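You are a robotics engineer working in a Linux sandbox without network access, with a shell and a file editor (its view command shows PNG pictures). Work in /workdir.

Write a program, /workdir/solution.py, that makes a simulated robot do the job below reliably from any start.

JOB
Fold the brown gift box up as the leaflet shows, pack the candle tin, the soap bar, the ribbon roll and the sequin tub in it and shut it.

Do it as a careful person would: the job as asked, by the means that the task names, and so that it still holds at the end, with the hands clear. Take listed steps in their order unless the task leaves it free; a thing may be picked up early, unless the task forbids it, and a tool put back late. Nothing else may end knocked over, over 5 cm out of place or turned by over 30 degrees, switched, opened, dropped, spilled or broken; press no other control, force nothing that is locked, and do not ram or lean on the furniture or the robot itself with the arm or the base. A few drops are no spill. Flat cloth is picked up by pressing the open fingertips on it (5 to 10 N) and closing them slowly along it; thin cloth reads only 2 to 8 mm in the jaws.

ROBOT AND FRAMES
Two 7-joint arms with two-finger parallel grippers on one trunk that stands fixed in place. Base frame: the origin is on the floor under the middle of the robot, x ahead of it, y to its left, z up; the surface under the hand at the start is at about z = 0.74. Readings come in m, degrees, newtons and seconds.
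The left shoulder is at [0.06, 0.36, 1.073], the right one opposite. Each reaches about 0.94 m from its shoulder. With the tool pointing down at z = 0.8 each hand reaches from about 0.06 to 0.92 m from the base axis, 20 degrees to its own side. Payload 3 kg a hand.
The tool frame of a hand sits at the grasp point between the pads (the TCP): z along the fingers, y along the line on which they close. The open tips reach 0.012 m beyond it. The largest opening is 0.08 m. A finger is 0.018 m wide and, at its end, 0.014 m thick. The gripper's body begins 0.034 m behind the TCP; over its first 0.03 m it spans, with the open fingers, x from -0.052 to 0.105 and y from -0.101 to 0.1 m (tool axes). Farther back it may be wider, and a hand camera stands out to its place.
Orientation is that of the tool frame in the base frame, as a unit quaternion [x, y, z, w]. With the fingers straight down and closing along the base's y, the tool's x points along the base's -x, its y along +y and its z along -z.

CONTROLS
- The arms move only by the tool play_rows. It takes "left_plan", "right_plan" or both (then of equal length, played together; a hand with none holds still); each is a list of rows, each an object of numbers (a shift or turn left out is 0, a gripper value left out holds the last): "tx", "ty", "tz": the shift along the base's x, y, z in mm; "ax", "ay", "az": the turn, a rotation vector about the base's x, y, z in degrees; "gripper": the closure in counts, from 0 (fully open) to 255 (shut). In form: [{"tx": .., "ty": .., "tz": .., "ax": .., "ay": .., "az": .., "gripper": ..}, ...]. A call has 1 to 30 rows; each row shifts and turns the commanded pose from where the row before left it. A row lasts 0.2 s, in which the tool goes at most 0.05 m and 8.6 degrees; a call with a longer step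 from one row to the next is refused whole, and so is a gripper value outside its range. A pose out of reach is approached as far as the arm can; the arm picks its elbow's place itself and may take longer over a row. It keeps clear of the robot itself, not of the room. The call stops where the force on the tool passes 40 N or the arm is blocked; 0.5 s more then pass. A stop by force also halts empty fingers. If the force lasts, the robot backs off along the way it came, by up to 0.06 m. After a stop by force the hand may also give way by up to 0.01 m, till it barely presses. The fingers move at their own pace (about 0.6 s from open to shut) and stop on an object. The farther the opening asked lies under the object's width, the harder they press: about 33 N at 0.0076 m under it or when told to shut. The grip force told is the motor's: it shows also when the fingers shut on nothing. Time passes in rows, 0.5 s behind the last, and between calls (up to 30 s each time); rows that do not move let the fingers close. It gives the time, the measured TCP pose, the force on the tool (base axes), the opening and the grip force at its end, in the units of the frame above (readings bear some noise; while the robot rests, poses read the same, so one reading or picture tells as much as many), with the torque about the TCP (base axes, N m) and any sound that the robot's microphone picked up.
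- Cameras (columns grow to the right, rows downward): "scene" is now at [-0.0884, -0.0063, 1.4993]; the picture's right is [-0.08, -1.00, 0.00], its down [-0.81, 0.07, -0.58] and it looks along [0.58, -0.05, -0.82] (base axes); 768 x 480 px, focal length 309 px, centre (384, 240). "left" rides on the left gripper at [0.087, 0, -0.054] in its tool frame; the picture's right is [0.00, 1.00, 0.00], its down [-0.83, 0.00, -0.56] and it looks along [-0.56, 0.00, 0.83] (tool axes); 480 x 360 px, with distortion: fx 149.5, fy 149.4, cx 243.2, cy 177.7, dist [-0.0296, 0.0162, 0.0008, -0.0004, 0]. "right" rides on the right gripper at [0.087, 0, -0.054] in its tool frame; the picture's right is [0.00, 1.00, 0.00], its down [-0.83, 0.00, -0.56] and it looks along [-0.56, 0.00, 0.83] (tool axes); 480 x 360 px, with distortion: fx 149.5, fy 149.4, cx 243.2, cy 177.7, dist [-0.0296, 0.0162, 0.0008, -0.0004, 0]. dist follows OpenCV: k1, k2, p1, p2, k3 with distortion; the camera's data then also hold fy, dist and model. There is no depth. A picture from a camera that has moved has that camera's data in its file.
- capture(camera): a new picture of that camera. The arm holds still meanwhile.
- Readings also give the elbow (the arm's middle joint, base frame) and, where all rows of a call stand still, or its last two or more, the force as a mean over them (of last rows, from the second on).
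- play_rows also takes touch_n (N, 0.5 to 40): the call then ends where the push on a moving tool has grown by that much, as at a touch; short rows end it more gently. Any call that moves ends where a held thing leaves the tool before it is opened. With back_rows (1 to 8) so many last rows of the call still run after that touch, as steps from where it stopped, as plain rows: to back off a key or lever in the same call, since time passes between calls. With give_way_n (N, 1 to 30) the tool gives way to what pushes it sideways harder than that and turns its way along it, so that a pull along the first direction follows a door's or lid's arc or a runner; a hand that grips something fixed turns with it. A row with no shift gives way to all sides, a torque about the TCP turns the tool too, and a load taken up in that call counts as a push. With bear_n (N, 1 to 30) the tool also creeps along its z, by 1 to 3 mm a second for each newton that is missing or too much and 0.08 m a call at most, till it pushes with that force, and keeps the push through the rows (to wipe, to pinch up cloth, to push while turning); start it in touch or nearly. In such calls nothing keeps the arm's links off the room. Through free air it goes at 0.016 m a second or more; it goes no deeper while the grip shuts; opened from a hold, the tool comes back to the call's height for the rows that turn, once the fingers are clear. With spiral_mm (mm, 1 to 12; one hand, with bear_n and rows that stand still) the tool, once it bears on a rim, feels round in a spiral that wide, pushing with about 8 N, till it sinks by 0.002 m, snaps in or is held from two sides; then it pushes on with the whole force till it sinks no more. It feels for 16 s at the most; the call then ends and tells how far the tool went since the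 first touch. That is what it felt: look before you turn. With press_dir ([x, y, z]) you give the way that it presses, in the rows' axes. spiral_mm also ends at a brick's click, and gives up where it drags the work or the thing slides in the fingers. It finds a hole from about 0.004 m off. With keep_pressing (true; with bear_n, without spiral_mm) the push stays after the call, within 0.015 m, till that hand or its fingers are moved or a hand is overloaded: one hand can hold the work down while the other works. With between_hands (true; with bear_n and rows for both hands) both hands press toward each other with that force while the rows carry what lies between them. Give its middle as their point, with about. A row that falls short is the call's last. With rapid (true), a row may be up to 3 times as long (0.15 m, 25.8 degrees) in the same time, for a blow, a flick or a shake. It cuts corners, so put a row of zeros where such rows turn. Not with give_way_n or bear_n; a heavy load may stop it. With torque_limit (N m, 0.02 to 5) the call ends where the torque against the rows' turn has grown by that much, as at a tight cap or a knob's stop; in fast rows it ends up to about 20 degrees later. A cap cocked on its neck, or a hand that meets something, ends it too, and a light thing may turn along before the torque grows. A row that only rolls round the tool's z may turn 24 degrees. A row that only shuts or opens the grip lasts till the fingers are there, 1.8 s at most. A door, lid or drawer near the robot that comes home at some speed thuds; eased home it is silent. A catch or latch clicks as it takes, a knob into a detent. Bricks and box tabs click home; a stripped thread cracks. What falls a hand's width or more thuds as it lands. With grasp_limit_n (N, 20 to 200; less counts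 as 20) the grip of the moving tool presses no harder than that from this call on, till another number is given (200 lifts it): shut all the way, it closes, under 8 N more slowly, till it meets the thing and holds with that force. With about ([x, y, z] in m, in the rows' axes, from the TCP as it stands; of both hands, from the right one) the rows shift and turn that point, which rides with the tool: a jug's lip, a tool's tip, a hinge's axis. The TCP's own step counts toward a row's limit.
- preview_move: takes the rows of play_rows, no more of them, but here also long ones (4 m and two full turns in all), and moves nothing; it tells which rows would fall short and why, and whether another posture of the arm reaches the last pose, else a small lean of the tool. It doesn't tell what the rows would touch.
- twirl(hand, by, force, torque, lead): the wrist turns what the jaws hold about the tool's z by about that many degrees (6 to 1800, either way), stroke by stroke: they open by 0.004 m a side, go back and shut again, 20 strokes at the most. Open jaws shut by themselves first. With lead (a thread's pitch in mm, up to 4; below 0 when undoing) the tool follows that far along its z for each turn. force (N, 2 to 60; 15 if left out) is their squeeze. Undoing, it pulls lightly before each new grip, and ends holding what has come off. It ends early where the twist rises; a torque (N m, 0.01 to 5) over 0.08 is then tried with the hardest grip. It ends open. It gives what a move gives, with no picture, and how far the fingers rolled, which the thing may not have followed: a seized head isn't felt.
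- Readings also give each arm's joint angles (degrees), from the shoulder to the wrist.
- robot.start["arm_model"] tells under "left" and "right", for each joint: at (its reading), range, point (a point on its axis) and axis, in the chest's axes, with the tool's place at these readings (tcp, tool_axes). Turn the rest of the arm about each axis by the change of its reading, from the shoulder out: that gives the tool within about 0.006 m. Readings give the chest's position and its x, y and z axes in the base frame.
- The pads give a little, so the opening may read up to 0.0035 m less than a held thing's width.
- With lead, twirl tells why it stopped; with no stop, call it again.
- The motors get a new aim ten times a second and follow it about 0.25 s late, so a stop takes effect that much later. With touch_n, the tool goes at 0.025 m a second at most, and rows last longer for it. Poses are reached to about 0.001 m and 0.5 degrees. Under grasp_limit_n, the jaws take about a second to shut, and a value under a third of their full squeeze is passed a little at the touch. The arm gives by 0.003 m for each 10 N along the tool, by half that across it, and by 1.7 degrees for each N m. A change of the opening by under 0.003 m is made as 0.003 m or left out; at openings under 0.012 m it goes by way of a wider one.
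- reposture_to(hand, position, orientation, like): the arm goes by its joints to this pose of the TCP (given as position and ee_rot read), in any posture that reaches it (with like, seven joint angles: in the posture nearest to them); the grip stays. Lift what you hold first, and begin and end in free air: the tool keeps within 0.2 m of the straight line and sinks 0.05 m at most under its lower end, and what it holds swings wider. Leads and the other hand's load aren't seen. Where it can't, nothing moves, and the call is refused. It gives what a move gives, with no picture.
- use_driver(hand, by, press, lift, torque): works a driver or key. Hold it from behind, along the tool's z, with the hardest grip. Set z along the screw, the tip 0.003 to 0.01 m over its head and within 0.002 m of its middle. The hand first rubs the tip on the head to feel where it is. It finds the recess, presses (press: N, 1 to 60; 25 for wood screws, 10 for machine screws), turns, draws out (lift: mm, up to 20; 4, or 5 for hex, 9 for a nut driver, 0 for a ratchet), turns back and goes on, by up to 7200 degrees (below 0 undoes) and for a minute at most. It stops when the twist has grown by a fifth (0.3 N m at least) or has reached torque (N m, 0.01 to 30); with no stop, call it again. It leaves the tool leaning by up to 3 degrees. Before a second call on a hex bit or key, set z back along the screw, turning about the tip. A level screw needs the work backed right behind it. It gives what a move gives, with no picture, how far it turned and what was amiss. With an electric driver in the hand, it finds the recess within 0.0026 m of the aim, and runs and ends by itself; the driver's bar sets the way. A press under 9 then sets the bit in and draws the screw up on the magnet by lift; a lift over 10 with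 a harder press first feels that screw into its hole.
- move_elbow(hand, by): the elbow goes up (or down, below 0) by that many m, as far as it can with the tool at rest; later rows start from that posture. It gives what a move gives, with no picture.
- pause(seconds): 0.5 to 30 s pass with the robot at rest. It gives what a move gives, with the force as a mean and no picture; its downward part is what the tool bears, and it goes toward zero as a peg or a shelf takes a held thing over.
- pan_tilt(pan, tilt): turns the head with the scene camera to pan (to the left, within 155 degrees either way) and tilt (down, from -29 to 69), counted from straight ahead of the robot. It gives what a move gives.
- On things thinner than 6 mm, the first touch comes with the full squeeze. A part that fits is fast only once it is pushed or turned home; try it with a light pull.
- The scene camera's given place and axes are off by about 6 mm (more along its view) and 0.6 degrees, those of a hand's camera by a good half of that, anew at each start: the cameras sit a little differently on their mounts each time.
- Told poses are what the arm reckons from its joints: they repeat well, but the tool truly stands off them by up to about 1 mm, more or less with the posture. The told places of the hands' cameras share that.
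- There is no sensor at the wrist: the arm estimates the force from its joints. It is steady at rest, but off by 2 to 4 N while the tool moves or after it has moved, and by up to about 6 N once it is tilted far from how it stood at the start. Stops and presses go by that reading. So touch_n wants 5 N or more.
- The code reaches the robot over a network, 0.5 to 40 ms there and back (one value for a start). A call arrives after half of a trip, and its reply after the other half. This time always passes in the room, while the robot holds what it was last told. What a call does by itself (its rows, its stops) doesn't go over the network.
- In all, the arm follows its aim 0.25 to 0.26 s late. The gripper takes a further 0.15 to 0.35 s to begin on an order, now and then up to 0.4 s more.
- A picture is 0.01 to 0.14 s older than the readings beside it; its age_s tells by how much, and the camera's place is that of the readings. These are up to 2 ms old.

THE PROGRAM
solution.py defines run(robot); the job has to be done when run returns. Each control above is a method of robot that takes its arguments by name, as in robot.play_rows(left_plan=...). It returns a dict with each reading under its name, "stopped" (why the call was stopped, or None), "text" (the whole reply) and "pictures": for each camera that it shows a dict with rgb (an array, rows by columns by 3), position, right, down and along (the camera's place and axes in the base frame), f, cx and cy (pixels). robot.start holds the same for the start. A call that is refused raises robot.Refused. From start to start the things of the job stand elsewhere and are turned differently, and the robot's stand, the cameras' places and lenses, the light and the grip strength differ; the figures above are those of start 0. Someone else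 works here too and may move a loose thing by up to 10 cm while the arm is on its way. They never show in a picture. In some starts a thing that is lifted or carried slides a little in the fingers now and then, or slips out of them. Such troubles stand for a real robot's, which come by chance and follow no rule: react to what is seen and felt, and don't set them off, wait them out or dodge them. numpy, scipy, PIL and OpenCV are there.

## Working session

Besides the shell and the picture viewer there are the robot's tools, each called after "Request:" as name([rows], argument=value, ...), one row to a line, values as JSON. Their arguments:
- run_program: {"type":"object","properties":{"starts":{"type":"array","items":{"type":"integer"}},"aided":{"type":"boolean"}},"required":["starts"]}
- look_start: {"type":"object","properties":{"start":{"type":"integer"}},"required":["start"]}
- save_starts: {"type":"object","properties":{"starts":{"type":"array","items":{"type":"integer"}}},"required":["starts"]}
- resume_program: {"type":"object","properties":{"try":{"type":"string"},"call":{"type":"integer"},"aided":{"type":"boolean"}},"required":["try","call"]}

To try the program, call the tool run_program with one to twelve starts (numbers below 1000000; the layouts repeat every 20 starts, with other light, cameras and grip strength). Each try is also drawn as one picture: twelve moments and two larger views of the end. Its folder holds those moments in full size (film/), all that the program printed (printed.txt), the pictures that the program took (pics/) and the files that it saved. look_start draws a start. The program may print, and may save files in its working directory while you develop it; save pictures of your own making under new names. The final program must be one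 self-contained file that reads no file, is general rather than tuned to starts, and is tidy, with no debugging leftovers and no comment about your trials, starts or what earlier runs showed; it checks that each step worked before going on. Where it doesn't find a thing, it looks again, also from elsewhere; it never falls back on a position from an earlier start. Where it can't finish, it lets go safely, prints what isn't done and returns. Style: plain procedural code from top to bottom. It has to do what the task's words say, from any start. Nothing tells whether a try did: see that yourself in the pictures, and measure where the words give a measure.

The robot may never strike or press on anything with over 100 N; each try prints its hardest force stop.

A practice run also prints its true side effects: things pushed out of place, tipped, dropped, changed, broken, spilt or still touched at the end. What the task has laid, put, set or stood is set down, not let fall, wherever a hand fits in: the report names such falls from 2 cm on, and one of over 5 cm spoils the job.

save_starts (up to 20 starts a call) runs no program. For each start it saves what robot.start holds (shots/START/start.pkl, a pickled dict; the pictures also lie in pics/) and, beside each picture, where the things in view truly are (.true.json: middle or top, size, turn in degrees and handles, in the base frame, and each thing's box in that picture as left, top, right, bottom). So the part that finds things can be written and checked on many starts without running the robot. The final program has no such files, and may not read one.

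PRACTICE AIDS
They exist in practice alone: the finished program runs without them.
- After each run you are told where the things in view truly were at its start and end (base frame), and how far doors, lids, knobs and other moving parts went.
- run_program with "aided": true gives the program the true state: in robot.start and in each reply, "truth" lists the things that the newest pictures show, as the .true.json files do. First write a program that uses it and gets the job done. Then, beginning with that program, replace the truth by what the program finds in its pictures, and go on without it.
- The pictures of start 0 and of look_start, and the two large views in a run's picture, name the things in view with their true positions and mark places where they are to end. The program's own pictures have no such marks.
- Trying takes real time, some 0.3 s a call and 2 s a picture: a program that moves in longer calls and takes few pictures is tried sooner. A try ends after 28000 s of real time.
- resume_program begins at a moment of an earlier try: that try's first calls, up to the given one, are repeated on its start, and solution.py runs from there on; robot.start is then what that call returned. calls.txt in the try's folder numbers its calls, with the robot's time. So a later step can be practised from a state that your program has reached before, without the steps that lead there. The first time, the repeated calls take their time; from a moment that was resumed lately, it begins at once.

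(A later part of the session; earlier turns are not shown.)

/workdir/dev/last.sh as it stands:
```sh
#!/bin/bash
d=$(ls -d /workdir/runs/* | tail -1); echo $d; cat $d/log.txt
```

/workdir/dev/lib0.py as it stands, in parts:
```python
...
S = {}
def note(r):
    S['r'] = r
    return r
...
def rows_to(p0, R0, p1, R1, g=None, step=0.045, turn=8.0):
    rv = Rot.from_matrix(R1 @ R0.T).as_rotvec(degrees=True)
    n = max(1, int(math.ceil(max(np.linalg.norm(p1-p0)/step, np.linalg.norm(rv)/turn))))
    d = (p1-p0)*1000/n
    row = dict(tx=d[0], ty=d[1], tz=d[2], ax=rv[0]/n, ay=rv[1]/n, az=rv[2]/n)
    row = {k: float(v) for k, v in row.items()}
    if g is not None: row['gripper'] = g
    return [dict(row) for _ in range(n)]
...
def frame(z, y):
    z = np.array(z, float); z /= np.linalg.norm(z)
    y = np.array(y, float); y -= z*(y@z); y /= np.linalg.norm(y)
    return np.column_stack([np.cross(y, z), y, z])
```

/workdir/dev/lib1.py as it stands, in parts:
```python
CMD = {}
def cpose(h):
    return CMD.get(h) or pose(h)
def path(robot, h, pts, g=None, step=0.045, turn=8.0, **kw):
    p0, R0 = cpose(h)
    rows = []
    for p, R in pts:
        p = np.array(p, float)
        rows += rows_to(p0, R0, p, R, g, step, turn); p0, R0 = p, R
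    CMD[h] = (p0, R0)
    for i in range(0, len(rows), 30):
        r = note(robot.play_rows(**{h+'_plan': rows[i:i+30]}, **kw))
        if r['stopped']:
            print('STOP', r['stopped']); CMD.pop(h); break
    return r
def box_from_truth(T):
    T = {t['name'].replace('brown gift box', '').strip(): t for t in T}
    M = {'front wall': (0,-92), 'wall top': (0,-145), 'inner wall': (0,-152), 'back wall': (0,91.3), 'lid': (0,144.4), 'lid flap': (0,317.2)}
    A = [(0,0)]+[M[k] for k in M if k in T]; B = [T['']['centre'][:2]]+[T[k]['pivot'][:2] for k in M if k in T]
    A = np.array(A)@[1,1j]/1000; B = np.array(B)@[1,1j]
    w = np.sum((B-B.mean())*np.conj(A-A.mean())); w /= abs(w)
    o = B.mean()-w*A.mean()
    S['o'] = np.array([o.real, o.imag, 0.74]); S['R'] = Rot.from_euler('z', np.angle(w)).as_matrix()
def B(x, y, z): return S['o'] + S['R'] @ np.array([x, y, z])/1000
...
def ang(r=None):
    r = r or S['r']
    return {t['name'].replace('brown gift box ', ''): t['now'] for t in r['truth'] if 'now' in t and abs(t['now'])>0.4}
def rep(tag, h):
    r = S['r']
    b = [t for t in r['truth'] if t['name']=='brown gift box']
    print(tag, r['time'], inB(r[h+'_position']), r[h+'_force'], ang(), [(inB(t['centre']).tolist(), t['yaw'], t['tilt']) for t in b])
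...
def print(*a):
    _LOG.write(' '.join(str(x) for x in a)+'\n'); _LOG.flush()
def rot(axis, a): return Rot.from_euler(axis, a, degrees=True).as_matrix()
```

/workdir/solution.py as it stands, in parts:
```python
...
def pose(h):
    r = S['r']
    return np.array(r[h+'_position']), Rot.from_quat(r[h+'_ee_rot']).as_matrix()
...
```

```bash
cd /workdir && dev/last.sh | cut -d'(' -f1
```

```text
/workdir/runs/007_start8
hold 7.2 [-80.    9.5  16.2] [-5.2, 4.7, 14.1] {} [
pad [ 0.04 -0.   -0.01]
down 10.7 [116.1   0.9  15.4] [-1.1, -1.0, 2.5] {} [
in 12.0 [109.7  -0.5  15.4] [9.0, 0.2, 0.3] {} [
1 12.7 [109.6  -0.6  15.9] [9.4, -0.6, -0.1] {'right side': 0.8} [
2 13.4 [109.6  -0.7  16.8] [9.1, -0.8, -0.3] {'right side': 1.6} [
3 14.2 [109.6  -0.4  17.5] [9.4, -0.8, -0.7] {'right side': 2.4} [
4 14.9 [109.2  -1.   18.5] [6.1, -1.2, -0.6] {'right side': 3.1} [
5 15.6 [109.2  -0.9  18.8] [6.5, -0.9, -0.6] {'right side': 3.1} [
6 16.4 [109.1  -0.7  20.5] [7.3, -1.7, -0.4] {'right side': 3.2, 'left side': 0.5} [
7 17.1 [109.1  -0.6  20.9] [6.4, -1.3, -0.3] {'right side': 3.2, 'left side': 0.6} [
8 17.8 [108.7  -0.7  22.1] [6.7, -1.5, -0.7] {'right side': 3.3, 'left side': 0.9} [
10 18.5 [108.6  -0.9  24.2] [6.6, -1.7, -1.7] {'right side': 3.9, 'left side': 1.3} [
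13 19.2 [108.2  -1.1  27.5] [9.7, -1.5, -1.1] {'right side': 4.3, 'left side': 1.9, 'back wall': 0.6} [
16 20.0 [107.7  -1.1  30.3] [10.4, -1.6, -1.0] {'right side': 4.8, 'left side': 2.5, 'back wall': 0.8} [
20 20.7 [106.9  -1.5  34.8] [10.3, -1.5, 0.1] {'right side': 5.8, 'left side': 3.4, 'back wall': 1.1} [
off 21.8 [116.    0.1  74.1] [-0.4, -1.0, 1.5] {'left side': 1.1, 'right back ear': 0.8, 'right front ear': 0.8} [
outer [-0.01  0.   -0.01]
down 25.1 [169.8   0.2  12.7] [-0.9, -1.3, 2.3] {'left side': 1.1, 'right back ear': 0.8, 'right front ear': 0.8} [
in 26.5 [161.4   0.   12.7] [6.6, -0.8, 1.7] {'left side': 1.1, 'right back ear': 0.8, 'right front ear': 0.8} [
1 27.2 [161.3   0.   12.9] [7.3, -1.1, -0.3] {'right side': 0.6, 'left side': 1.1, 'right back ear': 0.8, 'right front ear': 0.8} [
2 27.9 [161.3   0.2  14.3] [7.4, -0.5, -0.9] {'right side': 1.8, 'left side': 1.1, 'right back ear': 0.8, 'right front ear': 0.8} [
3 28.6 [161.2  -0.1  15. ] [8.4, -0.1, -1.5] {'right side': 2.5, 'left side': 1.1, 'right back ear': 0.8, 'right front ear': 0.8} [
4 29.4 [161.3  -0.1  16. ] [7.8, 0.7, -2.2] {'right side': 2.6, 'left side': 1.1, 'right back ear': 0.8, 'right front ear': 0.8} [
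5 30.1 [161.2  -0.1  16.8] [7.0, -0.5, -2.8] {'right side': 2.6, 'left side': 1.1, 'right back ear': 0.8, 'right front ear': 0.8} [
6 30.8 [161.3  -0.3  17.6] [7.1, -0.2, -2.7] {'right side': 2.8, 'left side': 1.1, 'right back ear': 0.8, 'right front ear': 0.8} [
7 31.5 [161.1  -0.4  18.7] [6.5, -0.1, -2.2] {'right side': 3.0, 'left side': 1.1, 'right back ear': 0.8, 'right front ear': 0.8} [
8 32.3 [161.1  -0.2  19.7] [6.8, -0.7, -2.8] {'right side': 3.1, 'left side': 1.1, 'right back ear': 0.8, 'right front ear': 0.8} [
10 33.0 [160.8  -0.2  21.7] [5.9, -0.9, -2.8] {'right side': 3.7, 'left side': 1.4, 'right back ear': 0.8, 'right front ear': 0.8} [
13 33.7 [160.1  -0.3  24.5] [6.1, -1.0, -2.2] {'right side': 3.9, 'left side': 2.0, 'right back ear': 0.8, 'right front ear': 0.8, 'back wall': 0.5} [
16 34.5 [159.5  -0.2  28.2] [7.4, -0.4, -2.5] {'right side': 4.1, 'left side': 2.7, 'right back ear': 0.8, 'right front ear': 0.8, 'back wall': 0.8} [
20 35.2 [158.9  -0.4  32.2] [7.8, -0.3, -2.1] {'right side': 4.2, 'left side': 3.7, 'right back ear': 0.8, 'right front ear': 0.8, 'back wall': 1.2, 'front wall': 0.5} [
STOP stopped in row 2 
off 36.1 [163.2   0.1  34.7] [0.0, 0.1, 0.7] {'left side': 1.0, 'right side': 0.8, 'right back ear': 0.8, 'right front ear': 0.5} [
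side [-0.01  0.   -0.01]
down 40.9 [165.    0.6  12.6] [-4.4, -0.9, 7.6] {'right side': 0.8, 'left side': 1.0, 'right back ear': 0.8, 'right front ear': 0.5} [
in 42.2 [157.8   0.3  12.9] [3.7, -1.7, 3.5] {'right side': 0.8, 'left side': 1.0, 'right back ear': 0.8, 'right front ear': 0.5} [
1 43.0 [156.7   0.5  12.9] [0.8, -1.2, 1.9] {'right side': 0.8, 'left side': 1.0, 'right back ear': 0.8, 'right front ear': 0.5} [
2 43.7 [156.2   0.5  12.9] [0.5, -1.3, 1.2] {'right side': 0.8, 'left side': 1.0, 'right back ear': 0.8, 'right front ear': 0.5} [
3 44.4 [155.1   0.6  12.8] [-1.2, -1.9, -0.5] {'right side': 0.8, 'left side': 1.0, 'right back ear': 0.8, 'right front ear': 0.5} [
4 45.1 [155.    0.6  13.9] [0.0, -1.5, -2.6] {'right side': 0.8, 'left side': 1.0, 'right back ear': 0.8, 'right front ear': 0.5} [
5 45.9 [155.1   0.6  14.7] [-0.7, -0.8, -1.0] {'right side': 0.8, 'left side': 1.0, 'right back ear': 0.8, 'right front ear': 0.5} [
6 46.6 [155.2   0.5  15.9] [-0.8, -0.3, -1.6] {'right side': 0.8, 'left side': 1.0, 'right back ear': 0.8, 'right front ear': 0.5} [
off 47.5 [165.2  -0.2  69.6] [-0.8, -1.4, -0.6] {'left side': 1.0, 'right side': 0.8, 'right back ear': 0.8, 'right front ear': 0.5} [
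sidein [-0.01  0.   -0.01]
down 50.4 [163.3   0.2  13.8] [-1.5, -4.3, 4.4] {'right side': 0.8, 'left side': 1.0, 'right back ear': 0.8, 'right front ear': 0.5} [
in 51.7 [155.5   0.   13.8] [5.1, -2.0, 3.5] {'right side': 0.8, 'left side': 1.0, 'right back ear': 0.8, 'right front ear': 0.5} [
1 52.4 [154.6   0.2  13.8] [4.3, -2.5, 2.9] {'right side': 0.8, 'left side': 1.0, 'right back ear': 0.8, 'right front ear': 0.5} [
2 53.1 [154.2   0.3  13.8] [3.1, -1.9, 1.9] {'right side': 0.8, 'left side': 1.0, 'right back ear': 0.8, 'right front ear': 0.5} [
3 53.9 [152.8   0.5  13.7] [1.2, -1.0, 0.4] {'right side': 0.7, 'left side': 1.0, 'right back ear': 0.8, 'right front ear': 0.5} [
4 54.6 [153.8   0.3  14.7] [0.6, -1.4, 0.5] {'right side': 0.7, 'left side': 1.0, 'right back ear': 0.8, 'right front ear': 0.5} [
5 55.3 [153.8   0.5  16. ] [1.6, -1.7, 0.1] {'right side': 0.7, 'left side': 1.0, 'right back ear': 0.8, 'right front ear': 0.5} [
6 56.0 [154.    0.4  16.8] [1.2, -1.7, -0.2] {'right side': 0.7, 'left side': 1.0, 'right back ear': 0.8, 'right front ear': 0.5} [
off 57.0 [163.2  -0.6  70.8] [0.0, -0.7, -0.9] {'left side': 1.0, 'right side': 0.7, 'right back ear': 0.8, 'right front ear': 0.5} [
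```

```bash
cd /workdir && sed -i "s/print('STOP', r\['stopped'\]); CMD.pop(h)/print('STOP', r['text'].split('time:')[0]); CMD.pop(h)/" dev/lib1.py && cat dev/lib0.py dev/lib1.py > solution.py; cat >> solution.py <<'EOF'
def run(robot):
    note(robot.start)
    box_from_truth(robot.start['truth'])
    Z = lambda a, t=0: S['R'] @ rot('y', t) @ rot('z', a) @ frame([0,0,-1],[0,1,0])
    r = robot.preview_move(right_plan=[dict(tz=10)]); print({k:v for k,v in r.items() if k!='truth'})
    r = robot.preview_move(right_plan=[dict(ty=520)]); print({k:v for k,v in r.items() if k!='truth'})
    path(robot, 'right', [(B(170,-150,200), Z(90)), (B(190,-150,200), Z(180))], g=255)
    H = Z(0,-28); c = H @ np.array([9,0,12])/1000
    path(robot, 'left', [(B(55,10,100)-c, H), (B(55,10,10)-c, H)])
    path(robot, 'left', [(B(55,10,-3)-c, H)], step=0.004)
    rep('hold', 'left')
    robot.capture(camera='scene')
    L = 53.5
    for name, R, c, g in (('side', Z(180,0), (-9,0,12), 255), ('outer', Z(90,0), (0,54,12), 0)):
        c = R @ np.array(c)/1000
        print(name, c)
        path(robot, 'right', [(B(156,0,60)-c, R)], g=g)
        path(robot, 'right', [(B(156,0,12)-c, R), (B(156,0,0)-c, R)], step=0.01); rep('down', 'right')
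        x = 146.5
        path(robot, 'right', [(B(x,0,0)-c, R)], step=0.003); rep('in', 'right')
        for z in (1,2,3,4,5,6,8,10,13,16,20,25,30):
            path(robot, 'right', [(B(x-L+math.sqrt(L*L-z*z),0,z)-c, R)]); rep(f'{z}', 'right')
            if z>5 and ang().get('right side',0) < 2: break
        path(robot, 'right', [(B(156,0,z)-c, R)], step=0.004); rep('off', 'right')
        path(robot, 'right', [(B(156,0,60)-c, R)])
        if z == 30: break
    else: return
    note(robot.pause(seconds=5)); rep('later', 'right')
    for a in (45, 60, 90, 105, 120, 135):
        R = Z(180, 25)
        c = R @ np.array([-9,0,12])/1000
        def at(t, r=42): return B(96.5+r*math.cos(t)+1.4*math.sin(t), 0, 1.4+r*math.sin(t)-1.4*math.cos(t))-c
        path(robot, 'right', [(B(165,0,40)-c, R)], g=255)
        if a == 105:
            c2 = H @ np.array([9,0,12])/1000
            path(robot, 'left', [(B(55,10,20)-c2, H), (B(10,10,20)-c2, H), (B(10,10,-3)-c2, H)], step=0.008)
        path(robot, 'right', [(B(165,0,9)-c, R)], step=0.01); rep('under', 'right')
        path(robot, 'right', [(at(math.radians(u)), R) for u in np.linspace(12,a,8)], step=0.01); rep(f'fold{a}', 'right')
        note(robot.pause(seconds=1)); rep('held', 'right')
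        path(robot, 'right', [(at(math.radians(u)), R) for u in np.linspace(a,15,5)]+[(B(165,0,10)-c, R)]); rep('released', 'right')
        note(robot.pause(seconds=5)); rep('later', 'right')
    note(robot.pause(seconds=30)); rep('later', 'right')
EOF
```

```text
(no output)
```

Request:
run_program(starts=[8], aided=true)

```text
start 8: the program ran to its end; ended at 35 s after 28 calls; force stops 0; side effects: fair box is still touched; picture: runs/008_start8/film.png
truly, at the start (base frame, m): brown gift box middle [0.542, -0.087, 0.741], turned -1.0 degrees; candle tin middle [0.615, -0.406, 0.753], turned -20.0 degrees; brown gift box inside top [0.542, -0.085, 0.743], turned -1.0 degrees; soap bar middle [0.544, -0.508, 0.752], turned -123.0 degrees; ribbon roll middle [0.587, 0.372, 0.75], turned 12.0 degrees; sequin tub middle [0.688, 0.34, 0.752], turned -95.0 degrees; brown gift box lid flap middle [0.548, 0.253, 0.741], turned to 0.0 degrees (shut 90.0, open 0.0); brown gift box lid middle [0.546, 0.144, 0.741], turned to 0.0 degrees (shut 90.0, open 0.0); brown gift box inner wall middle [0.54, -0.264, 0.741], turned to -0.0 degrees (shut 90.0, open 0.0); brown gift box left lid wing middle [0.433, 0.15, 0.741], turned to 0.0 degrees (shut 90.0, open 0.0); brown gift box wall top middle [0.54, -0.235, 0.741], turned to -0.0 degrees (shut 90.0, open 0.0); brown gift box front wall middle [0.541, -0.205, 0.741], turned to -0.0 degrees (shut 90.0, open 0.0); brown gift box right lid wing middle [0.659, 0.146, 0.741], turned to 0.0 degrees (shut 90.0, open 0.0); brown gift box back wall middle [0.544, 0.031, 0.741], turned to -0.0 degrees (shut 90.0, open 0.0); brown gift box left front ear middle [0.418, -0.202, 0.741], turned to -0.0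 degrees (shut 90.0, open 0.0); brown gift box right front ear middle [0.664, -0.206, 0.741], turned to -0.0 degrees (shut 90.0, open 0.0)
truly, at the end (base frame, m): brown gift box middle [0.543, -0.087, 0.741], turned -1.0 degrees; candle tin middle [0.615, -0.406, 0.753], turned -20.0 degrees; brown gift box inside top [0.543, -0.086, 0.743], turned -1.0 degrees; soap bar middle [0.544, -0.508, 0.752], turned -123.0 degrees; ribbon roll middle [0.587, 0.372, 0.75], turned 12.0 degrees; sequin tub middle [0.688, 0.34, 0.752], turned -95.0 degrees; brown gift box right side middle [0.666, -0.089, 0.741], turned to 0.0 degrees (shut 90.0, open 0.0); brown gift box back wall middle [0.545, 0.031, 0.741], turned to 0.0 degrees (shut 90.0, open 0.0); brown gift box right back ear middle [0.668, 0.028, 0.741], turned to 0.0 degrees (shut 90.0, open 0.0); brown gift box front wall middle [0.541, -0.206, 0.742], turned to -0.0 degrees (shut 90.0, open 0.0); brown gift box right front ear middle [0.664, -0.207, 0.742], turned to -0.0 degrees (shut 90.0, open 0.0); brown gift box wall top middle [0.54, -0.235, 0.742], turned to -0.0 degrees (shut 90.0, open 0.0); brown gift box left side middle [0.42, -0.085, 0.742], turned to 0.0 degrees (shut 90.0, open 0.0); gift box leaflet middle [0.939, -0.02, 0.873], turned -99.0 degrees; brown gift box inner wall middle [0.54, -0.265, 0.742], turned to -0.0 degrees (shut 90.0, open 0.0); brown gift box left back ear middle [0.422, 0.032, 0.741], turned to 0.0 degrees (shut 90.0, open 0.0)
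truly, parts that move: brown gift box lid flap turns from 90 (shut) to 0 (open) degrees: 0 at the start, 0 to 0 on the way, 0 at the end; brown gift box lid turns from 90 (shut) to 0 (open) degrees: 0 at the start, 0 to 0 on the way, 0 at the end; brown gift box inner wall turns from 90 (shut) to 0 (open) degrees: -0 at the start, -0 to -0 on the way, -0 at the end; brown gift box left lid wing turns from 90 (shut) to 0 (open) degrees: 0 at the start, 0 to 0 on the way, 0 at the end; brown gift box wall top turns from 90 (shut) to 0 (open) degrees: -0 at the start, -0 to -0 on the way, -0 at the end; brown gift box front wall turns from 90 (shut) to 0 (open) degrees: -0 at the start, -0 to -0 on the way, -0 at the end; brown gift box right lid wing turns from 90 (shut) to 0 (open) degrees: 0 at the start, 0 to 0 on the way, 0 at the end; brown gift box back wall turns from 90 (shut) to 0 (open) degrees: -0 at the start, -0 to -0 on the way, 0 at the end
```

```bash
cd /workdir && dev/last.sh
```

```text
/workdir/runs/008_start8
{'stopped': None, 'text': 'every row is in reach', 'every row is in reach': '', 'pictures': {}}
{'stopped': None, 'text': 'right hand would fall short: row 1 (row 1: the arm would meet the other arm; short by 0.095 m and 0.0 degrees; no clear posture reaches the last pose from here; it does with the tool turned by [21.0, 21.0, 0.0] degrees about the base axes)', 'right hand would fall short': 'row 1 (row 1: the arm would meet the other arm; short by 0.095 m and 0.0 degrees; no clear posture reaches the last pose from here; it does with the tool turned by [21.0, 21.0, 0.0] degrees about the base axes)', 'pictures': {}}
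hold 9.2 [57.3  9.8 16.9] [-1.8, 3.0, 11.3] {} [([0.6, -0.7, 1.0], -1.0, 0)]
side [-0.01  0.   -0.01]
down 14.0 [165.7   0.8  17.8] [0.5, -0.9, 0.2] {} [([0.6, -0.7, 1.0], -1.0, 0)]
in 15.3 [165.4   0.9  17.6] [0.3, -0.8, 0.4] {} [([0.6, -0.7, 1.0], -1.0, 0)]
1 16.0 [165.2   0.9  17.8] [0.5, -0.7, 0.1] {} [([0.6, -0.7, 1.0], -1.0, 0)]
2 16.7 [164.8   1.   19.1] [-0.6, -1.0, 0.9] {} [([0.6, -0.7, 1.0], -1.0, 0)]
3 17.5 [164.6   1.4  20.3] [-0.2, -0.3, 0.6] {} [([0.6, -0.7, 1.0], -1.0, 0)]
4 18.2 [164.8   1.1  21.5] [-1.2, -0.6, 0.6] {} [([0.6, -0.7, 1.0], -1.0, 0)]
5 18.9 [164.5   1.3  22.9] [-1.5, -0.2, 0.2] {} [([0.6, -0.7, 1.0], -1.0, 0)]
6 19.8 [164.2   1.1  24.1] [0.2, -0.4, 0.5] {} [([0.6, -0.7, 1.0], -1.0, 0)]
off 20.9 [174.6   0.5  23.6] [0.2, 1.1, 1.3] {} [([0.6, -0.7, 1.0], -1.0, 0)]
outer [-0.05  0.   -0.01]
down 26.8 [218.7   0.6  17.7] [-1.0, -0.4, 1.1] {} [([0.6, -0.7, 1.0], -1.0, 0)]
in 28.2 [209.5  -0.5  17.1] [0.3, -0.7, -0.1] {} [([0.6, -0.7, 1.0], -1.0, 0)]
1 28.9 [209.3  -0.   18.5] [0.0, -0.3, 0.0] {} [([0.6, -0.7, 1.0], -1.0, 0)]
2 29.6 [209.2  -0.2  19.7] [0.3, -0.5, -0.8] {} [([0.6, -0.7, 1.0], -1.0, 0)]
3 30.3 [209.1  -0.2  19.6] [0.3, -0.3, -0.8] {} [([0.6, -0.7, 1.0], -1.0, 0)]
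4 31.1 [209.6  -0.1  21.4] [0.2, -0.1, 0.3] {} [([0.6, -0.7, 1.0], -1.0, 0)]
5 31.8 [209.4   0.1  22.6] [0.2, 0.5, 0.6] {} [([0.6, -0.7, 1.0], -1.0, 0)]
6 32.5 [209.1   0.2  23.7] [0.1, 0.4, 0.4] {} [([0.6, -0.7, 1.0], -1.0, 0)]
off 33.6 [218.5  -0.4  22.9] [0.4, 0.1, 0.6] {} [([0.6, -0.7, 1.0], -1.0, 0)]
```

```bash
cd /workdir && which gcc g++ cc clang; python3 -c "import matplotlib" ; python3 -c "import mujoco"; python3 - <<'EOF'
s=open('/workdir/dev/lib1.py').read()
s=s.replace("""        if r['stopped']:
            print('STOP', r['text'].split('time:')[0]); CMD.pop(h); break""","""        extra = [l for l in r['text'].split('\\n') if not l.startswith(('time','left_','right_','chest','head','left joints','right joints'))]
        if extra: print('  !!', extra)
        if r['stopped'] or 'short' in r['text']:
            CMD.pop(h); break""")
open('/workdir/dev/lib1.py','w').write(s)
EOF
cat dev/lib0.py dev/lib1.py > solution.py; cat >> solution.py <<'EOF'
def run(robot):
    note(robot.start)
    box_from_truth(robot.start['truth'])
    S['o'] = B(0,317.2,0); S['R'] = S['R'] @ rot('z', 90)
    Z = lambda a, t=0: S['R'] @ rot('y', t) @ rot('z', a) @ frame([0,0,-1],[0,1,0])
    W, Hh = 'left', 'right'
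    path(robot, W, [(B(120,0,200), Z(180))], g=255)
    H = Z(0,-25); c2 = H @ np.array([9,0,12])/1000
    path(robot, Hh, [(B(-55,0,100)-c2, H), (B(-55,0,10)-c2, H)])
    path(robot, Hh, [(B(-55,0,-4)-c2, H)], step=0.004)
    rep('hold', Hh)
    robot.capture(camera='scene')
    L = 45.5
    for name, R, c, g in (('side', Z(180,0), (-9,0,12), 255), ('outer', Z(270,0), (0,-54,12), 0)):
        c = R @ np.array(c)/1000
        print(name, c)
        path(robot, W, [(B(L+6,0,60)-c, R)], g=g)
        robot.capture(camera=W)
        path(robot, W, [(B(L+6,0,12)-c, R), (B(L+6,0,0)-c, R)], step=0.01); rep('down', W)
        x = L-3.5
        path(robot, W, [(B(x,0,0)-c, R)], step=0.003); rep('in', W)
        for z in (1,2,3,4,5,6,8,10,13,16,20,25):
            path(robot, W, [(B(x-L+math.sqrt(L*L-z*z),0,z)-c, R)]); rep(f'{z}', W)
            if z>5 and ang().get('lid flap',0) < 2: break
        path(robot, W, [(B(L+6,0,z)-c, R)], step=0.004); rep('off', W)
        path(robot, W, [(B(L+6,0,60)-c, R)])
        if z == 25: break
    else: return
    note(robot.pause(seconds=5)); rep('later', W)
    R = Z(180, 25)
    c = R @ np.array([-9,0,12])/1000
    path(robot, W, [(B(60,0,40)-c, R)], g=255)
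    for a in (45, 60, 90, 105, 120, 135):
        def at(t, r=36): return B(r*math.cos(t)+1.4*math.sin(t), 0, 1.4+r*math.sin(t)-1.4*math.cos(t))-c
        if a == 105:
            path(robot, Hh, [(B(-55,0,20)-c2, H), (B(-100,0,20)-c2, H), (B(-100,0,-4)-c2, H)], step=0.008)
        path(robot, W, [(B(60,0,9)-c, R)], step=0.01)
        path(robot, W, [(at(math.radians(u)), R) for u in np.linspace(15,a,8)], step=0.01); rep(f'fold{a}', W)
        note(robot.pause(seconds=1)); rep('held', W)
        path(robot, W, [(at(math.radians(u)), R) for u in np.linspace(a,15,5)]+[(B(60,0,10)-c, R)]); rep('released', W)
        note(robot.pause(seconds=5)); rep('later', W)
    note(robot.pause(seconds=30)); rep('later', W)
EOF
```

```text
which: no gcc in (/usr/local/sbin:/usr/local/bin:/usr/sbin:/usr/bin:/sbin:/bin)
which: no g++ in (/usr/local/sbin:/usr/local/bin:/usr/sbin:/usr/bin:/sbin:/bin)
which: no cc in (/usr/local/sbin:/usr/local/bin:/usr/sbin:/usr/bin:/sbin:/bin)
which: no clang in (/usr/local/sbin:/usr/local/bin:/usr/sbin:/usr/bin:/sbin:/bin)
Traceback (most recent call last):
  File "<string>", line 1, in <module>
    import matplotlib
ModuleNotFoundError: No module named 'matplotlib'
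```

Request:
run_program(starts=[16], aided=true)

```text
start 16: the program ran to its end; ended at 153 s after 69 calls; force stops 0; side effects: fair box lid is still touched; picture: runs/009_start16/film.png
truly, at the start (base frame, m): brown gift box middle [0.43, 0.018, 0.741], turned -8.0 degrees; candle tin middle [0.398, -0.3, 0.753], turned 26.0 degrees; brown gift box inside top [0.43, 0.02, 0.743], turned -8.0 degrees; soap bar middle [0.557, -0.331, 0.752], turned -33.0 degrees; ribbon roll middle [0.389, 0.457, 0.75], turned 162.0 degrees; sequin tub middle [0.675, 0.334, 0.752], turned 119.0 degrees; brown gift box right lid wing middle [0.573, 0.236, 0.741], turned to 0.0 degrees (shut 90.0, open 0.0); brown gift box lid middle [0.46, 0.247, 0.741], turned to 0.0 degrees (shut 90.0, open 0.0); brown gift box right back ear middle [0.567, 0.118, 0.741], turned to 0.0 degrees (shut 90.0, open 0.0); brown gift box lid flap middle [0.475, 0.355, 0.741], turned to 0.0 degrees (shut 90.0, open 0.0); brown gift box right front ear middle [0.536, -0.115, 0.741], turned to -0.0 degrees (shut 90.0, open 0.0); brown gift box back wall middle [0.445, 0.135, 0.741], turned to -0.0 degrees (shut 90.0, open 0.0); gift box leaflet middle [0.793, -0.103, 0.873], turned -90.0 degrees; brown gift box inner wall middle [0.406, -0.158, 0.741], turned to -0.0 degrees (shut 90.0, open 0.0); brown gift box wall top middle [0.41, -0.129, 0.741], turned to -0.0 degrees (shut 90.0, open 0.0); brown gift box front wall middle [0.414, -0.099, 0.741], turned to -0.0 degrees (shut 90.0, open 0.0)
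truly, at the end (base frame, m): brown gift box middle [0.431, 0.019, 0.742], turned -8.0 degrees; candle tin middle [0.398, -0.3, 0.753], turned 26.0 degrees; brown gift box inside top [0.431, 0.021, 0.743], turned -8.0 degrees; soap bar middle [0.557, -0.331, 0.752], turned -33.0 degrees; ribbon roll middle [0.389, 0.457, 0.75], turned 162.0 degrees; sequin tub middle [0.675, 0.334, 0.752], turned 119.0 degrees; brown gift box lid middle [0.462, 0.248, 0.741], turned to 0.0 degrees (shut 90.0, open 0.0); brown gift box lid flap middle [0.474, 0.339, 0.763], turned to 75.3 degrees (shut 90.0, open 0.0); brown gift box back wall middle [0.447, 0.136, 0.741], turned to -0.0 degrees (shut 90.0, open 0.0); brown gift box left lid wing middle [0.35, 0.266, 0.742], turned to 0.0 degrees (shut 90.0, open 0.0); brown gift box right lid wing middle [0.574, 0.237, 0.742], turned to 0.0 degrees (shut 90.0, open 0.0); brown gift box left back ear middle [0.325, 0.152, 0.741], turned to -0.0 degrees (shut 90.0, open 0.0); brown gift box left side middle [0.309, 0.035, 0.741], turned to 0.0 degrees (shut 90.0, open 0.0); brown gift box right side middle [0.553, 0.003, 0.742], turned to -0.0 degrees (shut 90.0, open 0.0); brown gift box front wall middle [0.415, -0.098, 0.742], turned to 0.0 degrees (shut 90.0, open 0.0); brown gift box left front ear middle [0.293, -0.081, 0.742], turned to 0.0 degrees (shut 90.0, open 0.0)
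truly, parts that move: brown gift box right lid wing turns from 90 (shut) to 0 (open) degrees: 0 at the start, 0 to 0 on the way, 0 at the end; brown gift box lid turns from 90 (shut) to 0 (open) degrees: 0 at the start, 0 to 0 on the way, 0 at the end; brown gift box right back ear turns from 90 (shut) to 0 (open) degrees: 0 at the start, 0 to 0 on the way, -0 at the end; brown gift box lid flap turns from 90 (shut) to 0 (open) degrees: 0 at the start, 0 to 137.8 on the way, 75.3 at the end; brown gift box right front ear turns from 90 (shut) to 0 (open) degrees: -0 at the start, -0 to -0 on the way, -0 at the end; brown gift box back wall turns from 90 (shut) to 0 (open) degrees: -0 at the start, -0 to -0 on the way, -0 at the end; brown gift box inner wall turns from 90 (shut) to 0 (open) degrees: -0 at the start, -0 to -0 on the way, -0 at the end; brown gift box wall top turns from 90 (shut) to 0 (open) degrees: -0 at the start, -0 to -0 on the way, -0 at the end
```

```bash
cd /workdir && dev/last.sh| cut -d'(' -f1
```

```text
/workdir/runs/009_start16
hold 8.1 [-52.5  -0.6  17.1] [-1.1, -1.3, 13.2] {} [
side [-0.   -0.01 -0.01]
down 11.4 [60.5  1.2 12.5] [0.3, -0.2, -1.1] {} [
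in 12.7 [54.   0.2 12.6] [2.9, 8.4, -1.1] {} [
1 13.4 [54.   0.2 12.9] [3.5, 7.6, -1.6] {'lid flap': 0.6} [
2 14.1 [53.9  0.2 14.5] [3.7, 7.4, -1.4] {'lid flap': 2.5} [
3 14.8 [53.9  0.2 14.7] [3.6, 7.4, -1.5] {'lid flap': 2.8} [
4 15.5 [53.8  0.5 16. ] [3.5, 7.4, -1.4] {'lid flap': 3.8} [
5 16.2 [53.8  0.2 17.8] [4.4, 7.1, -2.0] {'lid flap': 4.8} [
6 16.9 [53.8  0.2 18.1] [4.4, 7.4, -2.1] {'lid flap': 5.2} [
8 17.7 [49.6  0.8 20. ] [0.8, 1.6, -2.0] {'lid flap': 0.9} [
off 18.8 [60.5  0.6 20.6] [2.1, -0.2, -0.9] {'lid flap': 0.9} [
outer [-0.01 -0.05 -0.01]
down 24.5 [104.9   0.5  12.4] [1.1, -0.8, -0.9] {'lid flap': 0.9} [
in 25.8 [98.5  0.3 12.6] [1.7, 8.2, -0.2] {'lid flap': 0.8} [
1 26.5 [98.5  0.3 12.8] [2.0, 7.5, -2.0] {'lid flap': 0.9} [
2 27.2 [98.7  0.2 13.9] [1.9, 7.6, -2.9] {'lid flap': 2.2} [
3 28.0 [98.5  0.3 14.8] [1.7, 7.8, -3.1] {'lid flap': 3.5} [
4 28.7 [98.3  0.4 16. ] [3.1, 8.0, -2.6] {'lid flap': 4.7} [
5 29.4 [97.5  0.3 16.6] [2.4, 7.7, -2.2] {'lid flap': 5.9} [
6 30.1 [97.5  0.4 17.4] [2.1, 7.1, -1.6] {'lid flap': 6.9} [
8 30.8 [97.3  0.2 19.4] [3.1, 6.7, -3.8] {'lid flap': 9.2} [
10 31.5 [96.7  0.3 21.1] [3.5, 7.2, -4.2] {'lid flap': 11.4} [
13 32.2 [96.2  0.3 24.1] [3.7, 5.8, -4.2] {'lid flap': 15.1} [
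16 32.9 [95.   0.4 27.3] [3.5, 8.1, -3.0] {'lid flap': 19.9} [
20 33.6 [93.8  0.4 31.2] [1.4, 8.5, -3.9] {'lid flap': 25.4} [
25 34.4 [90.8  0.2 36.9] [2.5, 7.3, -2.6] {'lid flap': 34.0} [
off 35.9 [105.    1.1  37.5] [-0.5, -2.2, -0.4] {'lid flap': 11.8} [
later 42.1 [104.5  -0.   72.6] [1.3, -1.0, -1.0] {'lid flap': 11.8} [
fold45 48.9 [40.9  0.5 32.6] [5.4, 4.0, 0.6] {'lid flap': 47.3} [
held 50.4 [40.7  0.5 32.8] [5.3, 4.0, 0.8] {'lid flap': 47.7} [
released 52.1 [72.6  0.9 16.8] [1.2, 0.3, -1.1] {'lid flap': 22.7} [
later 57.6 [72.4  1.2 16.6] [1.0, 0.7, -0.7] {'lid flap': 22.7} [
fold60 60.9 [31.4  0.9 38.1] [2.2, 1.7, -2.3] {'lid flap': 61.9} [
held 62.4 [31.7  1.  37.9] [2.2, 1.5, -1.7] {'lid flap': 61.4} [
released 64.1 [73.   0.7 16.5] [0.4, -1.1, -0.4] {'lid flap': 30.9} [
later 69.6 [72.1  1.1 16.5] [1.0, -0.3, -0.7] {'lid flap': 30.9} [
fold90 72.8 [14.8  1.1 44.2] [1.6, 2.3, -1.8] {'lid flap': 90.5} [
held 74.3 [14.3  1.  44.1] [1.4, 2.1, -1.7] {'lid flap': 91.2} [
released 76.2 [72.7  1.3 16.3] [2.5, -0.5, -0.9] {'lid flap': 47.6} [
later 81.7 [72.4  1.3 16.4] [2.4, -0.5, -0.7] {'lid flap': 47.6} [
fold105 88.2 [ 5.   1.3 44.1] [1.0, 3.5, 0.2] {'lid flap': 107.3} [
held 89.7 [ 5.1  1.3 43.7] [0.9, 3.2, 0.1] {'lid flap': 107.3} [
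released 91.4 [73.1  1.1 15.9] [1.9, 0.5, 0.2] {'lid flap': 56.6} [
later 96.9 [72.7  1.1 16. ] [2.1, 0.7, 0.0] {'lid flap': 56.6} [
fold120 100.1 [-3.3  1.1 40.3] [3.1, 4.4, 0.2] {'lid flap': 121.9} [
held 101.6 [-3.6  1.1 40.3] [2.5, 3.7, 0.8] {'lid flap': 122.1} [
released 103.3 [72.4  1.5 16.2] [1.5, 0.9, -0.5] {'lid flap': 65.5} [
later 108.8 [72.1  1.5 16.3] [1.5, 0.8, -0.3] {'lid flap': 65.5} [
fold135 113.5 [-11.2   1.1  34.2] [4.3, 3.1, -0.2] {'lid flap': 137.8} [
held 115.0 [-11.3   1.1  34.2] [4.3, 2.8, -0.4] {'lid flap': 137.8} [
released 116.7 [73.2  1.3 15.4] [4.0, 0.4, -0.1] {'lid flap': 75.3} [
later 122.2 [72.8  1.2 15.6] [4.3, 0.5, -0.2] {'lid flap': 75.3} [
later 152.7 [72.8  1.2 15.6] [4.2, 0.4, -0.1] {'lid flap': 75.3} [
```

```bash
cd /workdir && cat dev/lib0.py dev/lib1.py > solution.py; cat >> solution.py <<'EOF'
def counts(w): return int(round(255*(1-w/80)))
def play(robot, h, pts, **kw):
    p0, R0 = cpose(h); rows = []
    for p, R, w in pts:
        rows += rows_to(p0, R0, p, R, counts(w)); p0, R0 = p, R
    CMD[h] = (p0, R0)
    r = note(robot.play_rows(**{h+'_plan': rows}, **kw))
    extra = [l for l in r['text'].split('\n') if not l.startswith(('time','left_','right_','chest','head','left joints','right joints'))]
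    if extra: print('  !!', extra)
def run(robot):
    note(robot.start)
    box_from_truth(robot.start['truth'])
    D = frame([0,0,-1],[0,1,0])
    Z = lambda a, lean=0, roll=0: S['R'] @ rot('y', roll) @ rot('x', lean) @ rot('z', a) @ D
    for lean in (0, 10, 20, 30):
        path(robot, 'left', [(B(0,100,100), Z(-90,-lean))]); path(robot, 'right', [(B(0,-150,100), Z(90,lean))])
        for dx in (0, 100, -100):
            print(lean, dx, robot.preview_move(right_plan=[dict(tx=dx), dict(ty=250)])['text'][:130])
    path(robot, 'left', [(B(0,250,200), Z(-90,-20))])
    path(robot, 'right', [(B(110,-250,200), Z(90))])
    robot.capture(camera='scene')
    # tool +y points to -x of the box: finger A is the +y finger
    L, hx, w0 = 53.5, 96.5, 79
    xa = 150+3-w0-14
    def at(roll, w, sink):
        R = Z(90, 0, -roll)
        return B(xa, -60, 2.8-sink) - R @ np.array([0, w/2+14, 12])/1000, R, w
    play(robot, 'right', [at(-1, w0, -40)]); play(robot, 'right', [at(-1, w0, -5)])
    play(robot, 'right', [at(-1, w0, s) for s in (-2,1,4,7)], grasp_limit_n=20); rep('pressed', 'right'); print(S['r']['right_torque'])
    play(robot, 'right', [at(-1, w0-3, 7), at(-1, w0-6, 7), at(-1, w0-6, 7)]); rep('pinched', 'right'); print(S['r']['right_torque'], S['r']['right_gripper_width'], S['r']['right_grasp_force'])
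    d = hx-xa
    for roll in (2,5,10,15,20,25,30,35):
        r_ = math.radians(roll)
        w = d*math.cos(r_)+math.sqrt(L*L-(d*math.sin(r_))**2)-14
        p, R, _ = at(roll, w-2, 7)
        play(robot, 'right', [(p,R,w-4)]); rep(f'roll {roll} w {w:.1f}', 'right'); print('    ', S['r']['right_torque'], S['r']['right_gripper_width'], S['r']['right_grasp_force'])
    robot.capture(camera='right')
    play(robot, 'right', [at(35, w, 3), at(35, w, -2), at(35, 80, -2), at(35, 80, -20), at(35, 80, -60)]); rep('off', 'right')
EOF
```

```text
(no output)
```

Request:
run_program(starts=[8], aided=true)

```text
start 8: the program ran to its end; ended at 29 s after 37 calls; force stops 0; side effects: none; picture: runs/010_start8/film.png
truly, at the start (base frame, m): brown gift box middle [0.542, -0.087, 0.741], turned -1.0 degrees; candle tin middle [0.615, -0.406, 0.753], turned -20.0 degrees; brown gift box inside top [0.542, -0.085, 0.743], turned -1.0 degrees; soap bar middle [0.544, -0.508, 0.752], turned -123.0 degrees; ribbon roll middle [0.587, 0.372, 0.75], turned 12.0 degrees; sequin tub middle [0.688, 0.34, 0.752], turned -95.0 degrees; brown gift box lid flap middle [0.548, 0.253, 0.741], turned to 0.0 degrees (shut 90.0, open 0.0); brown gift box lid middle [0.546, 0.144, 0.741], turned to 0.0 degrees (shut 90.0, open 0.0); brown gift box inner wall middle [0.54, -0.264, 0.741], turned to -0.0 degrees (shut 90.0, open 0.0); brown gift box left lid wing middle [0.433, 0.15, 0.741], turned to 0.0 degrees (shut 90.0, open 0.0); brown gift box wall top middle [0.54, -0.235, 0.741], turned to -0.0 degrees (shut 90.0, open 0.0); brown gift box front wall middle [0.541, -0.205, 0.741], turned to -0.0 degrees (shut 90.0, open 0.0); brown gift box right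 lid wing middle [0.659, 0.146, 0.741], turned to 0.0 degrees (shut 90.0, open 0.0); brown gift box back wall middle [0.544, 0.031, 0.741], turned to -0.0 degrees (shut 90.0, open 0.0); brown gift box left front ear middle [0.418, -0.202, 0.741], turned to -0.0 degrees (shut 90.0, open 0.0); brown gift box right front ear middle [0.664, -0.206, 0.741], turned to -0.0 degrees (shut 90.0, open 0.0)
truly, at the end (base frame, m): brown gift box middle [0.541, -0.086, 0.742], turned -1.0 degrees; candle tin middle [0.615, -0.406, 0.753], turned -20.0 degrees; brown gift box inside top [0.541, -0.085, 0.743], turned -1.0 degrees; soap bar middle [0.544, -0.508, 0.752], turned -123.0 degrees; ribbon roll middle [0.587, 0.372, 0.75], turned 12.0 degrees; sequin tub middle [0.688, 0.34, 0.752], turned -95.0 degrees; brown gift box right front ear middle [0.661, -0.206, 0.742], turned to 0.0 degrees (shut 90.0, open 0.0); brown gift box right side middle [0.664, -0.089, 0.742], turned to 0.2 degrees (shut 90.0, open 0.0); brown gift box front wall middle [0.538, -0.205, 0.742], turned to 0.0 degrees (shut 90.0, open 0.0); brown gift box wall top middle [0.538, -0.235, 0.742], turned to -0.0 degrees (shut 90.0, open 0.0); brown gift box inner wall middle [0.537, -0.264, 0.742], turned to -0.0 degrees (shut 90.0, open 0.0); brown gift box lid middle [0.545, 0.145, 0.741], turned to 0.0 degrees (shut 90.0, open 0.0); brown gift box right back ear middle [0.666, 0.029, 0.742], turned to 0.0 degrees (shut 90.0, open 0.0); brown gift box lid flap middle [0.547, 0.253, 0.741], turned to 0.0 degrees (shut 90.0, open 0.0); brown gift box back wall middle [0.543, 0.032, 0.742], turned to -0.0 degrees (shut 90.0, open 0.0); brown gift box right lid wing middle [0.658, 0.146, 0.742], turned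 to 0.0 degrees (shut 90.0, open 0.0)
truly, parts that move: brown gift box lid flap turns from 90 (shut) to 0 (open) degrees: 0 at the start, 0 to 0 on the way, 0 at the end; brown gift box lid turns from 90 (shut) to 0 (open) degrees: 0 at the start, 0 to 0 on the way, 0 at the end; brown gift box inner wall turns from 90 (shut) to 0 (open) degrees: -0 at the start, -0 to -0 on the way, -0 at the end; brown gift box left lid wing turns from 90 (shut) to 0 (open) degrees: 0 at the start, 0 to 0 on the way, 0 at the end; brown gift box wall top turns from 90 (shut) to 0 (open) degrees: -0 at the start, -0 to -0 on the way, -0 at the end; brown gift box front wall turns from 90 (shut) to 0 (open) degrees: -0 at the start, -0 to -0 on the way, 0 at the end; brown gift box right lid wing turns from 90 (shut) to 0 (open) degrees: 0 at the start, 0 to 0 on the way, 0 at the end; brown gift box back wall turns from 90 (shut) to 0 (open) degrees: -0 at the start, -0 to -0 on the way, -0 at the end
```

```bash
cd /workdir && dev/last.sh
```

```text
/workdir/runs/010_start8
0 0 right hand would fall short: row 2 (row 2: the arm would meet the other arm; short by 0.099 m and 0.0 degrees; no clear posture re
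0 100 right hand would fall short: row 2 (row 2: the arm would meet the other arm; short by 0.06 m and 0.0 degrees; no clear posture rea
0 -100 right hand would fall short: row 2 (row 2: the arm would meet the other arm; short by 0.096 m and 0.0 degrees; no clear posture re
10 0 right hand would fall short: row 2 (row 2: the arm would meet the other arm; short by 0.036 m and 0.0 degrees; no clear posture re
10 100 every row is in reach
10 -100 right hand would fall short: row 2 (row 2: the arm would meet the other arm; short by 0.045 m and 0.0 degrees; no clear posture re
20 0 every row is in reach
20 100 every row is in reach
20 -100 every row is in reach
30 0 every row is in reach
30 100 every row is in reach
30 -100 every row is in reach
pressed 18.7 [114.1 -59.4  14.4] [-6.6, -3.1, 15.3] {} [([0.6, -0.7, 1.0], -1.0, 0)]
[0.1, 0.44, 0.25]
pinched 19.8 [113.  -59.4  14.8] [1.5, -2.2, 14.7] {} [([-0.4, -0.7, 1.0], -1.0, 0)]
[0.35, 0.47, 0.05] 0.073 0.3
roll 2 w 76.0 20.6 [112.3 -59.6  16.4] [0.3, 0.4, 13.6] {} [([-0.4, -0.7, 1.0], -1.0, 0)]
     [0.14, 0.45, 0.03] 0.073 0.0
roll 5 w 75.8 21.3 [111.8 -59.4  18.9] [0.7, -1.7, 12.0] {} [([-0.4, -0.7, 1.0], -1.0, 0)]
     [0.26, 0.4, 0.16] 0.0726 0.1
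roll 10 w 75.1 22.0 [109.8 -59.8  22.8] [2.1, 0.6, 12.6] {} [([-0.4, -0.7, 1.0], -1.0, 0)]
     [0.07, 0.45, 0.1] 0.0723 0.1
roll 15 w 73.9 23.2 [105.8 -59.6  26.2] [-0.5, 0.5, 12.3] {} [([-0.5, 0.3, 1.0], -1.0, 0)]
     [0.12, 0.38, 0.16] 0.0688 0.0
roll 20 w 72.3 24.2 [103.5 -59.6  30.5] [1.3, -0.1, 10.8] {} [([-0.5, 0.3, 1.0], -1.0, 0)]
     [0.0, 0.09, 0.18] 0.0685 0.0
roll 25 w 70.3 25.4 [ 99.5 -59.6  33.1] [2.0, -2.9, 11.2] {} [([-0.5, 0.3, 1.0], -1.0, 0)]
     [0.25, 0.35, 0.25] 0.0646 0.0
roll 30 w 67.9 26.1 [ 95.8 -59.7  35.8] [3.8, -2.7, 11.3] {} [([-0.5, 0.3, 1.0], -1.0, 0)]
     [0.11, 0.31, 0.31] 0.064 0.1
roll 35 w 65.1 27.4 [ 90.7 -59.9  37.6] [-0.1, -1.8, 13.4] {} [([-1.4, -0.8, 1.0], -1.0, 0)]
     [0.13, 0.19, 0.22] 0.0598 0.1
off 28.9 [ 97.3 -60.2 103.3] [1.2, -0.3, 0.1] {} [([-1.5, 0.2, 2.0], -1.0, 0)]
```

```bash
cd /workdir && python3 - <<'EOF'
s=open('solution.py').read()
a=s.index("    for lean in (0, 10"); b=s.index("    path(robot, 'left', [(B(0,250,200)")
s=s[:a]+s[b:]
s=s.replace("at(-1,","at(-2.2,").replace("(2,5,10,15","(0,2,5,10,15").replace("print(S['r']['right_torque'])","print(S['r']['right_torque'], pose('right')[1][2])")
open('solution.py','w').write(s)
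EOF
```

```text
(no output)
```

Request:
run_program(starts=[8], aided=true)

```text
start 8: the program ran to its end; ended at 21 s after 18 calls; force stops 0; side effects: none; picture: runs/011_start8/film.png
truly, at the start (base frame, m): brown gift box middle [0.542, -0.087, 0.741], turned -1.0 degrees; candle tin middle [0.615, -0.406, 0.753], turned -20.0 degrees; brown gift box inside top [0.542, -0.085, 0.743], turned -1.0 degrees; soap bar middle [0.544, -0.508, 0.752], turned -123.0 degrees; ribbon roll middle [0.587, 0.372, 0.75], turned 12.0 degrees; sequin tub middle [0.688, 0.34, 0.752], turned -95.0 degrees; brown gift box lid flap middle [0.548, 0.253, 0.741], turned to 0.0 degrees (shut 90.0, open 0.0); brown gift box lid middle [0.546, 0.144, 0.741], turned to 0.0 degrees (shut 90.0, open 0.0); brown gift box inner wall middle [0.54, -0.264, 0.741], turned to -0.0 degrees (shut 90.0, open 0.0); brown gift box left lid wing middle [0.433, 0.15, 0.741], turned to 0.0 degrees (shut 90.0, open 0.0); brown gift box wall top middle [0.54, -0.235, 0.741], turned to -0.0 degrees (shut 90.0, open 0.0); brown gift box front wall middle [0.541, -0.205, 0.741], turned to -0.0 degrees (shut 90.0, open 0.0); brown gift box right lid wing middle [0.659, 0.146, 0.741], turned to 0.0 degrees (shut 90.0, open 0.0); brown gift box back wall middle [0.544, 0.031, 0.741], turned to -0.0 degrees (shut 90.0, open 0.0); brown gift box left front ear middle [0.418, -0.202, 0.741], turned to -0.0 degrees (shut 90.0, open 0.0); brown gift box right front ear middle [0.664, -0.206, 0.741], turned to -0.0 degrees (shut 90.0, open 0.0)
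truly, at the end (base frame, m): brown gift box middle [0.537, -0.087, 0.742], turned -1.0 degrees; candle tin middle [0.615, -0.406, 0.753], turned -20.0 degrees; brown gift box inside top [0.537, -0.085, 0.743], turned -1.0 degrees; soap bar middle [0.544, -0.508, 0.752], turned -123.0 degrees; ribbon roll middle [0.587, 0.372, 0.75], turned 12.0 degrees; sequin tub middle [0.688, 0.34, 0.752], turned -95.0 degrees; brown gift box right front ear middle [0.658, -0.206, 0.742], turned to 0.0 degrees (shut 90.0, open 0.0); brown gift box right side middle [0.66, -0.089, 0.742], turned to 0.9 degrees (shut 90.0, open 0.0); brown gift box front wall middle [0.535, -0.205, 0.742], turned to 0.0 degrees (shut 90.0, open 0.0); brown gift box wall top middle [0.534, -0.235, 0.742], turned to -0.0 degrees (shut 90.0, open 0.0); brown gift box inner wall middle [0.534, -0.264, 0.742], turned to -0.0 degrees (shut 90.0, open 0.0); brown gift box lid middle [0.542, 0.145, 0.741], turned to 0.0 degrees (shut 90.0, open 0.0); brown gift box right back ear middle [0.663, 0.029, 0.742], turned to 0.0 degrees (shut 90.0, open 0.0); brown gift box lid flap middle [0.544, 0.253, 0.741], turned to 0.0 degrees (shut 90.0, open 0.0); brown gift box right lid wing middle [0.655, 0.146, 0.742], turned to 0.0 degrees (shut 90.0, open 0.0); brown gift box back wall middle [0.54, 0.032, 0.742], turned to -0.0 degrees (shut 90.0, open 0.0)
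truly, parts that move: brown gift box lid flap turns from 90 (shut) to 0 (open) degrees: 0 at the start, 0 to 0 on the way, 0 at the end; brown gift box lid turns from 90 (shut) to 0 (open) degrees: 0 at the start, 0 to 0 on the way, 0 at the end; brown gift box inner wall turns from 90 (shut) to 0 (open) degrees: -0 at the start, -0 to -0 on the way, -0 at the end; brown gift box left lid wing turns from 90 (shut) to 0 (open) degrees: 0 at the start, 0 to 0 on the way, 0 at the end; brown gift box wall top turns from 90 (shut) to 0 (open) degrees: -0 at the start, -0 to -0 on the way, -0 at the end; brown gift box front wall turns from 90 (shut) to 0 (open) degrees: -0 at the start, -0 to -0 on the way, 0 at the end; brown gift box right lid wing turns from 90 (shut) to 0 (open) degrees: 0 at the start, 0 to 0 on the way, 0 at the end; brown gift box back wall turns from 90 (shut) to 0 (open) degrees: -0 at the start, -0 to -0 on the way, -0 at the end
```

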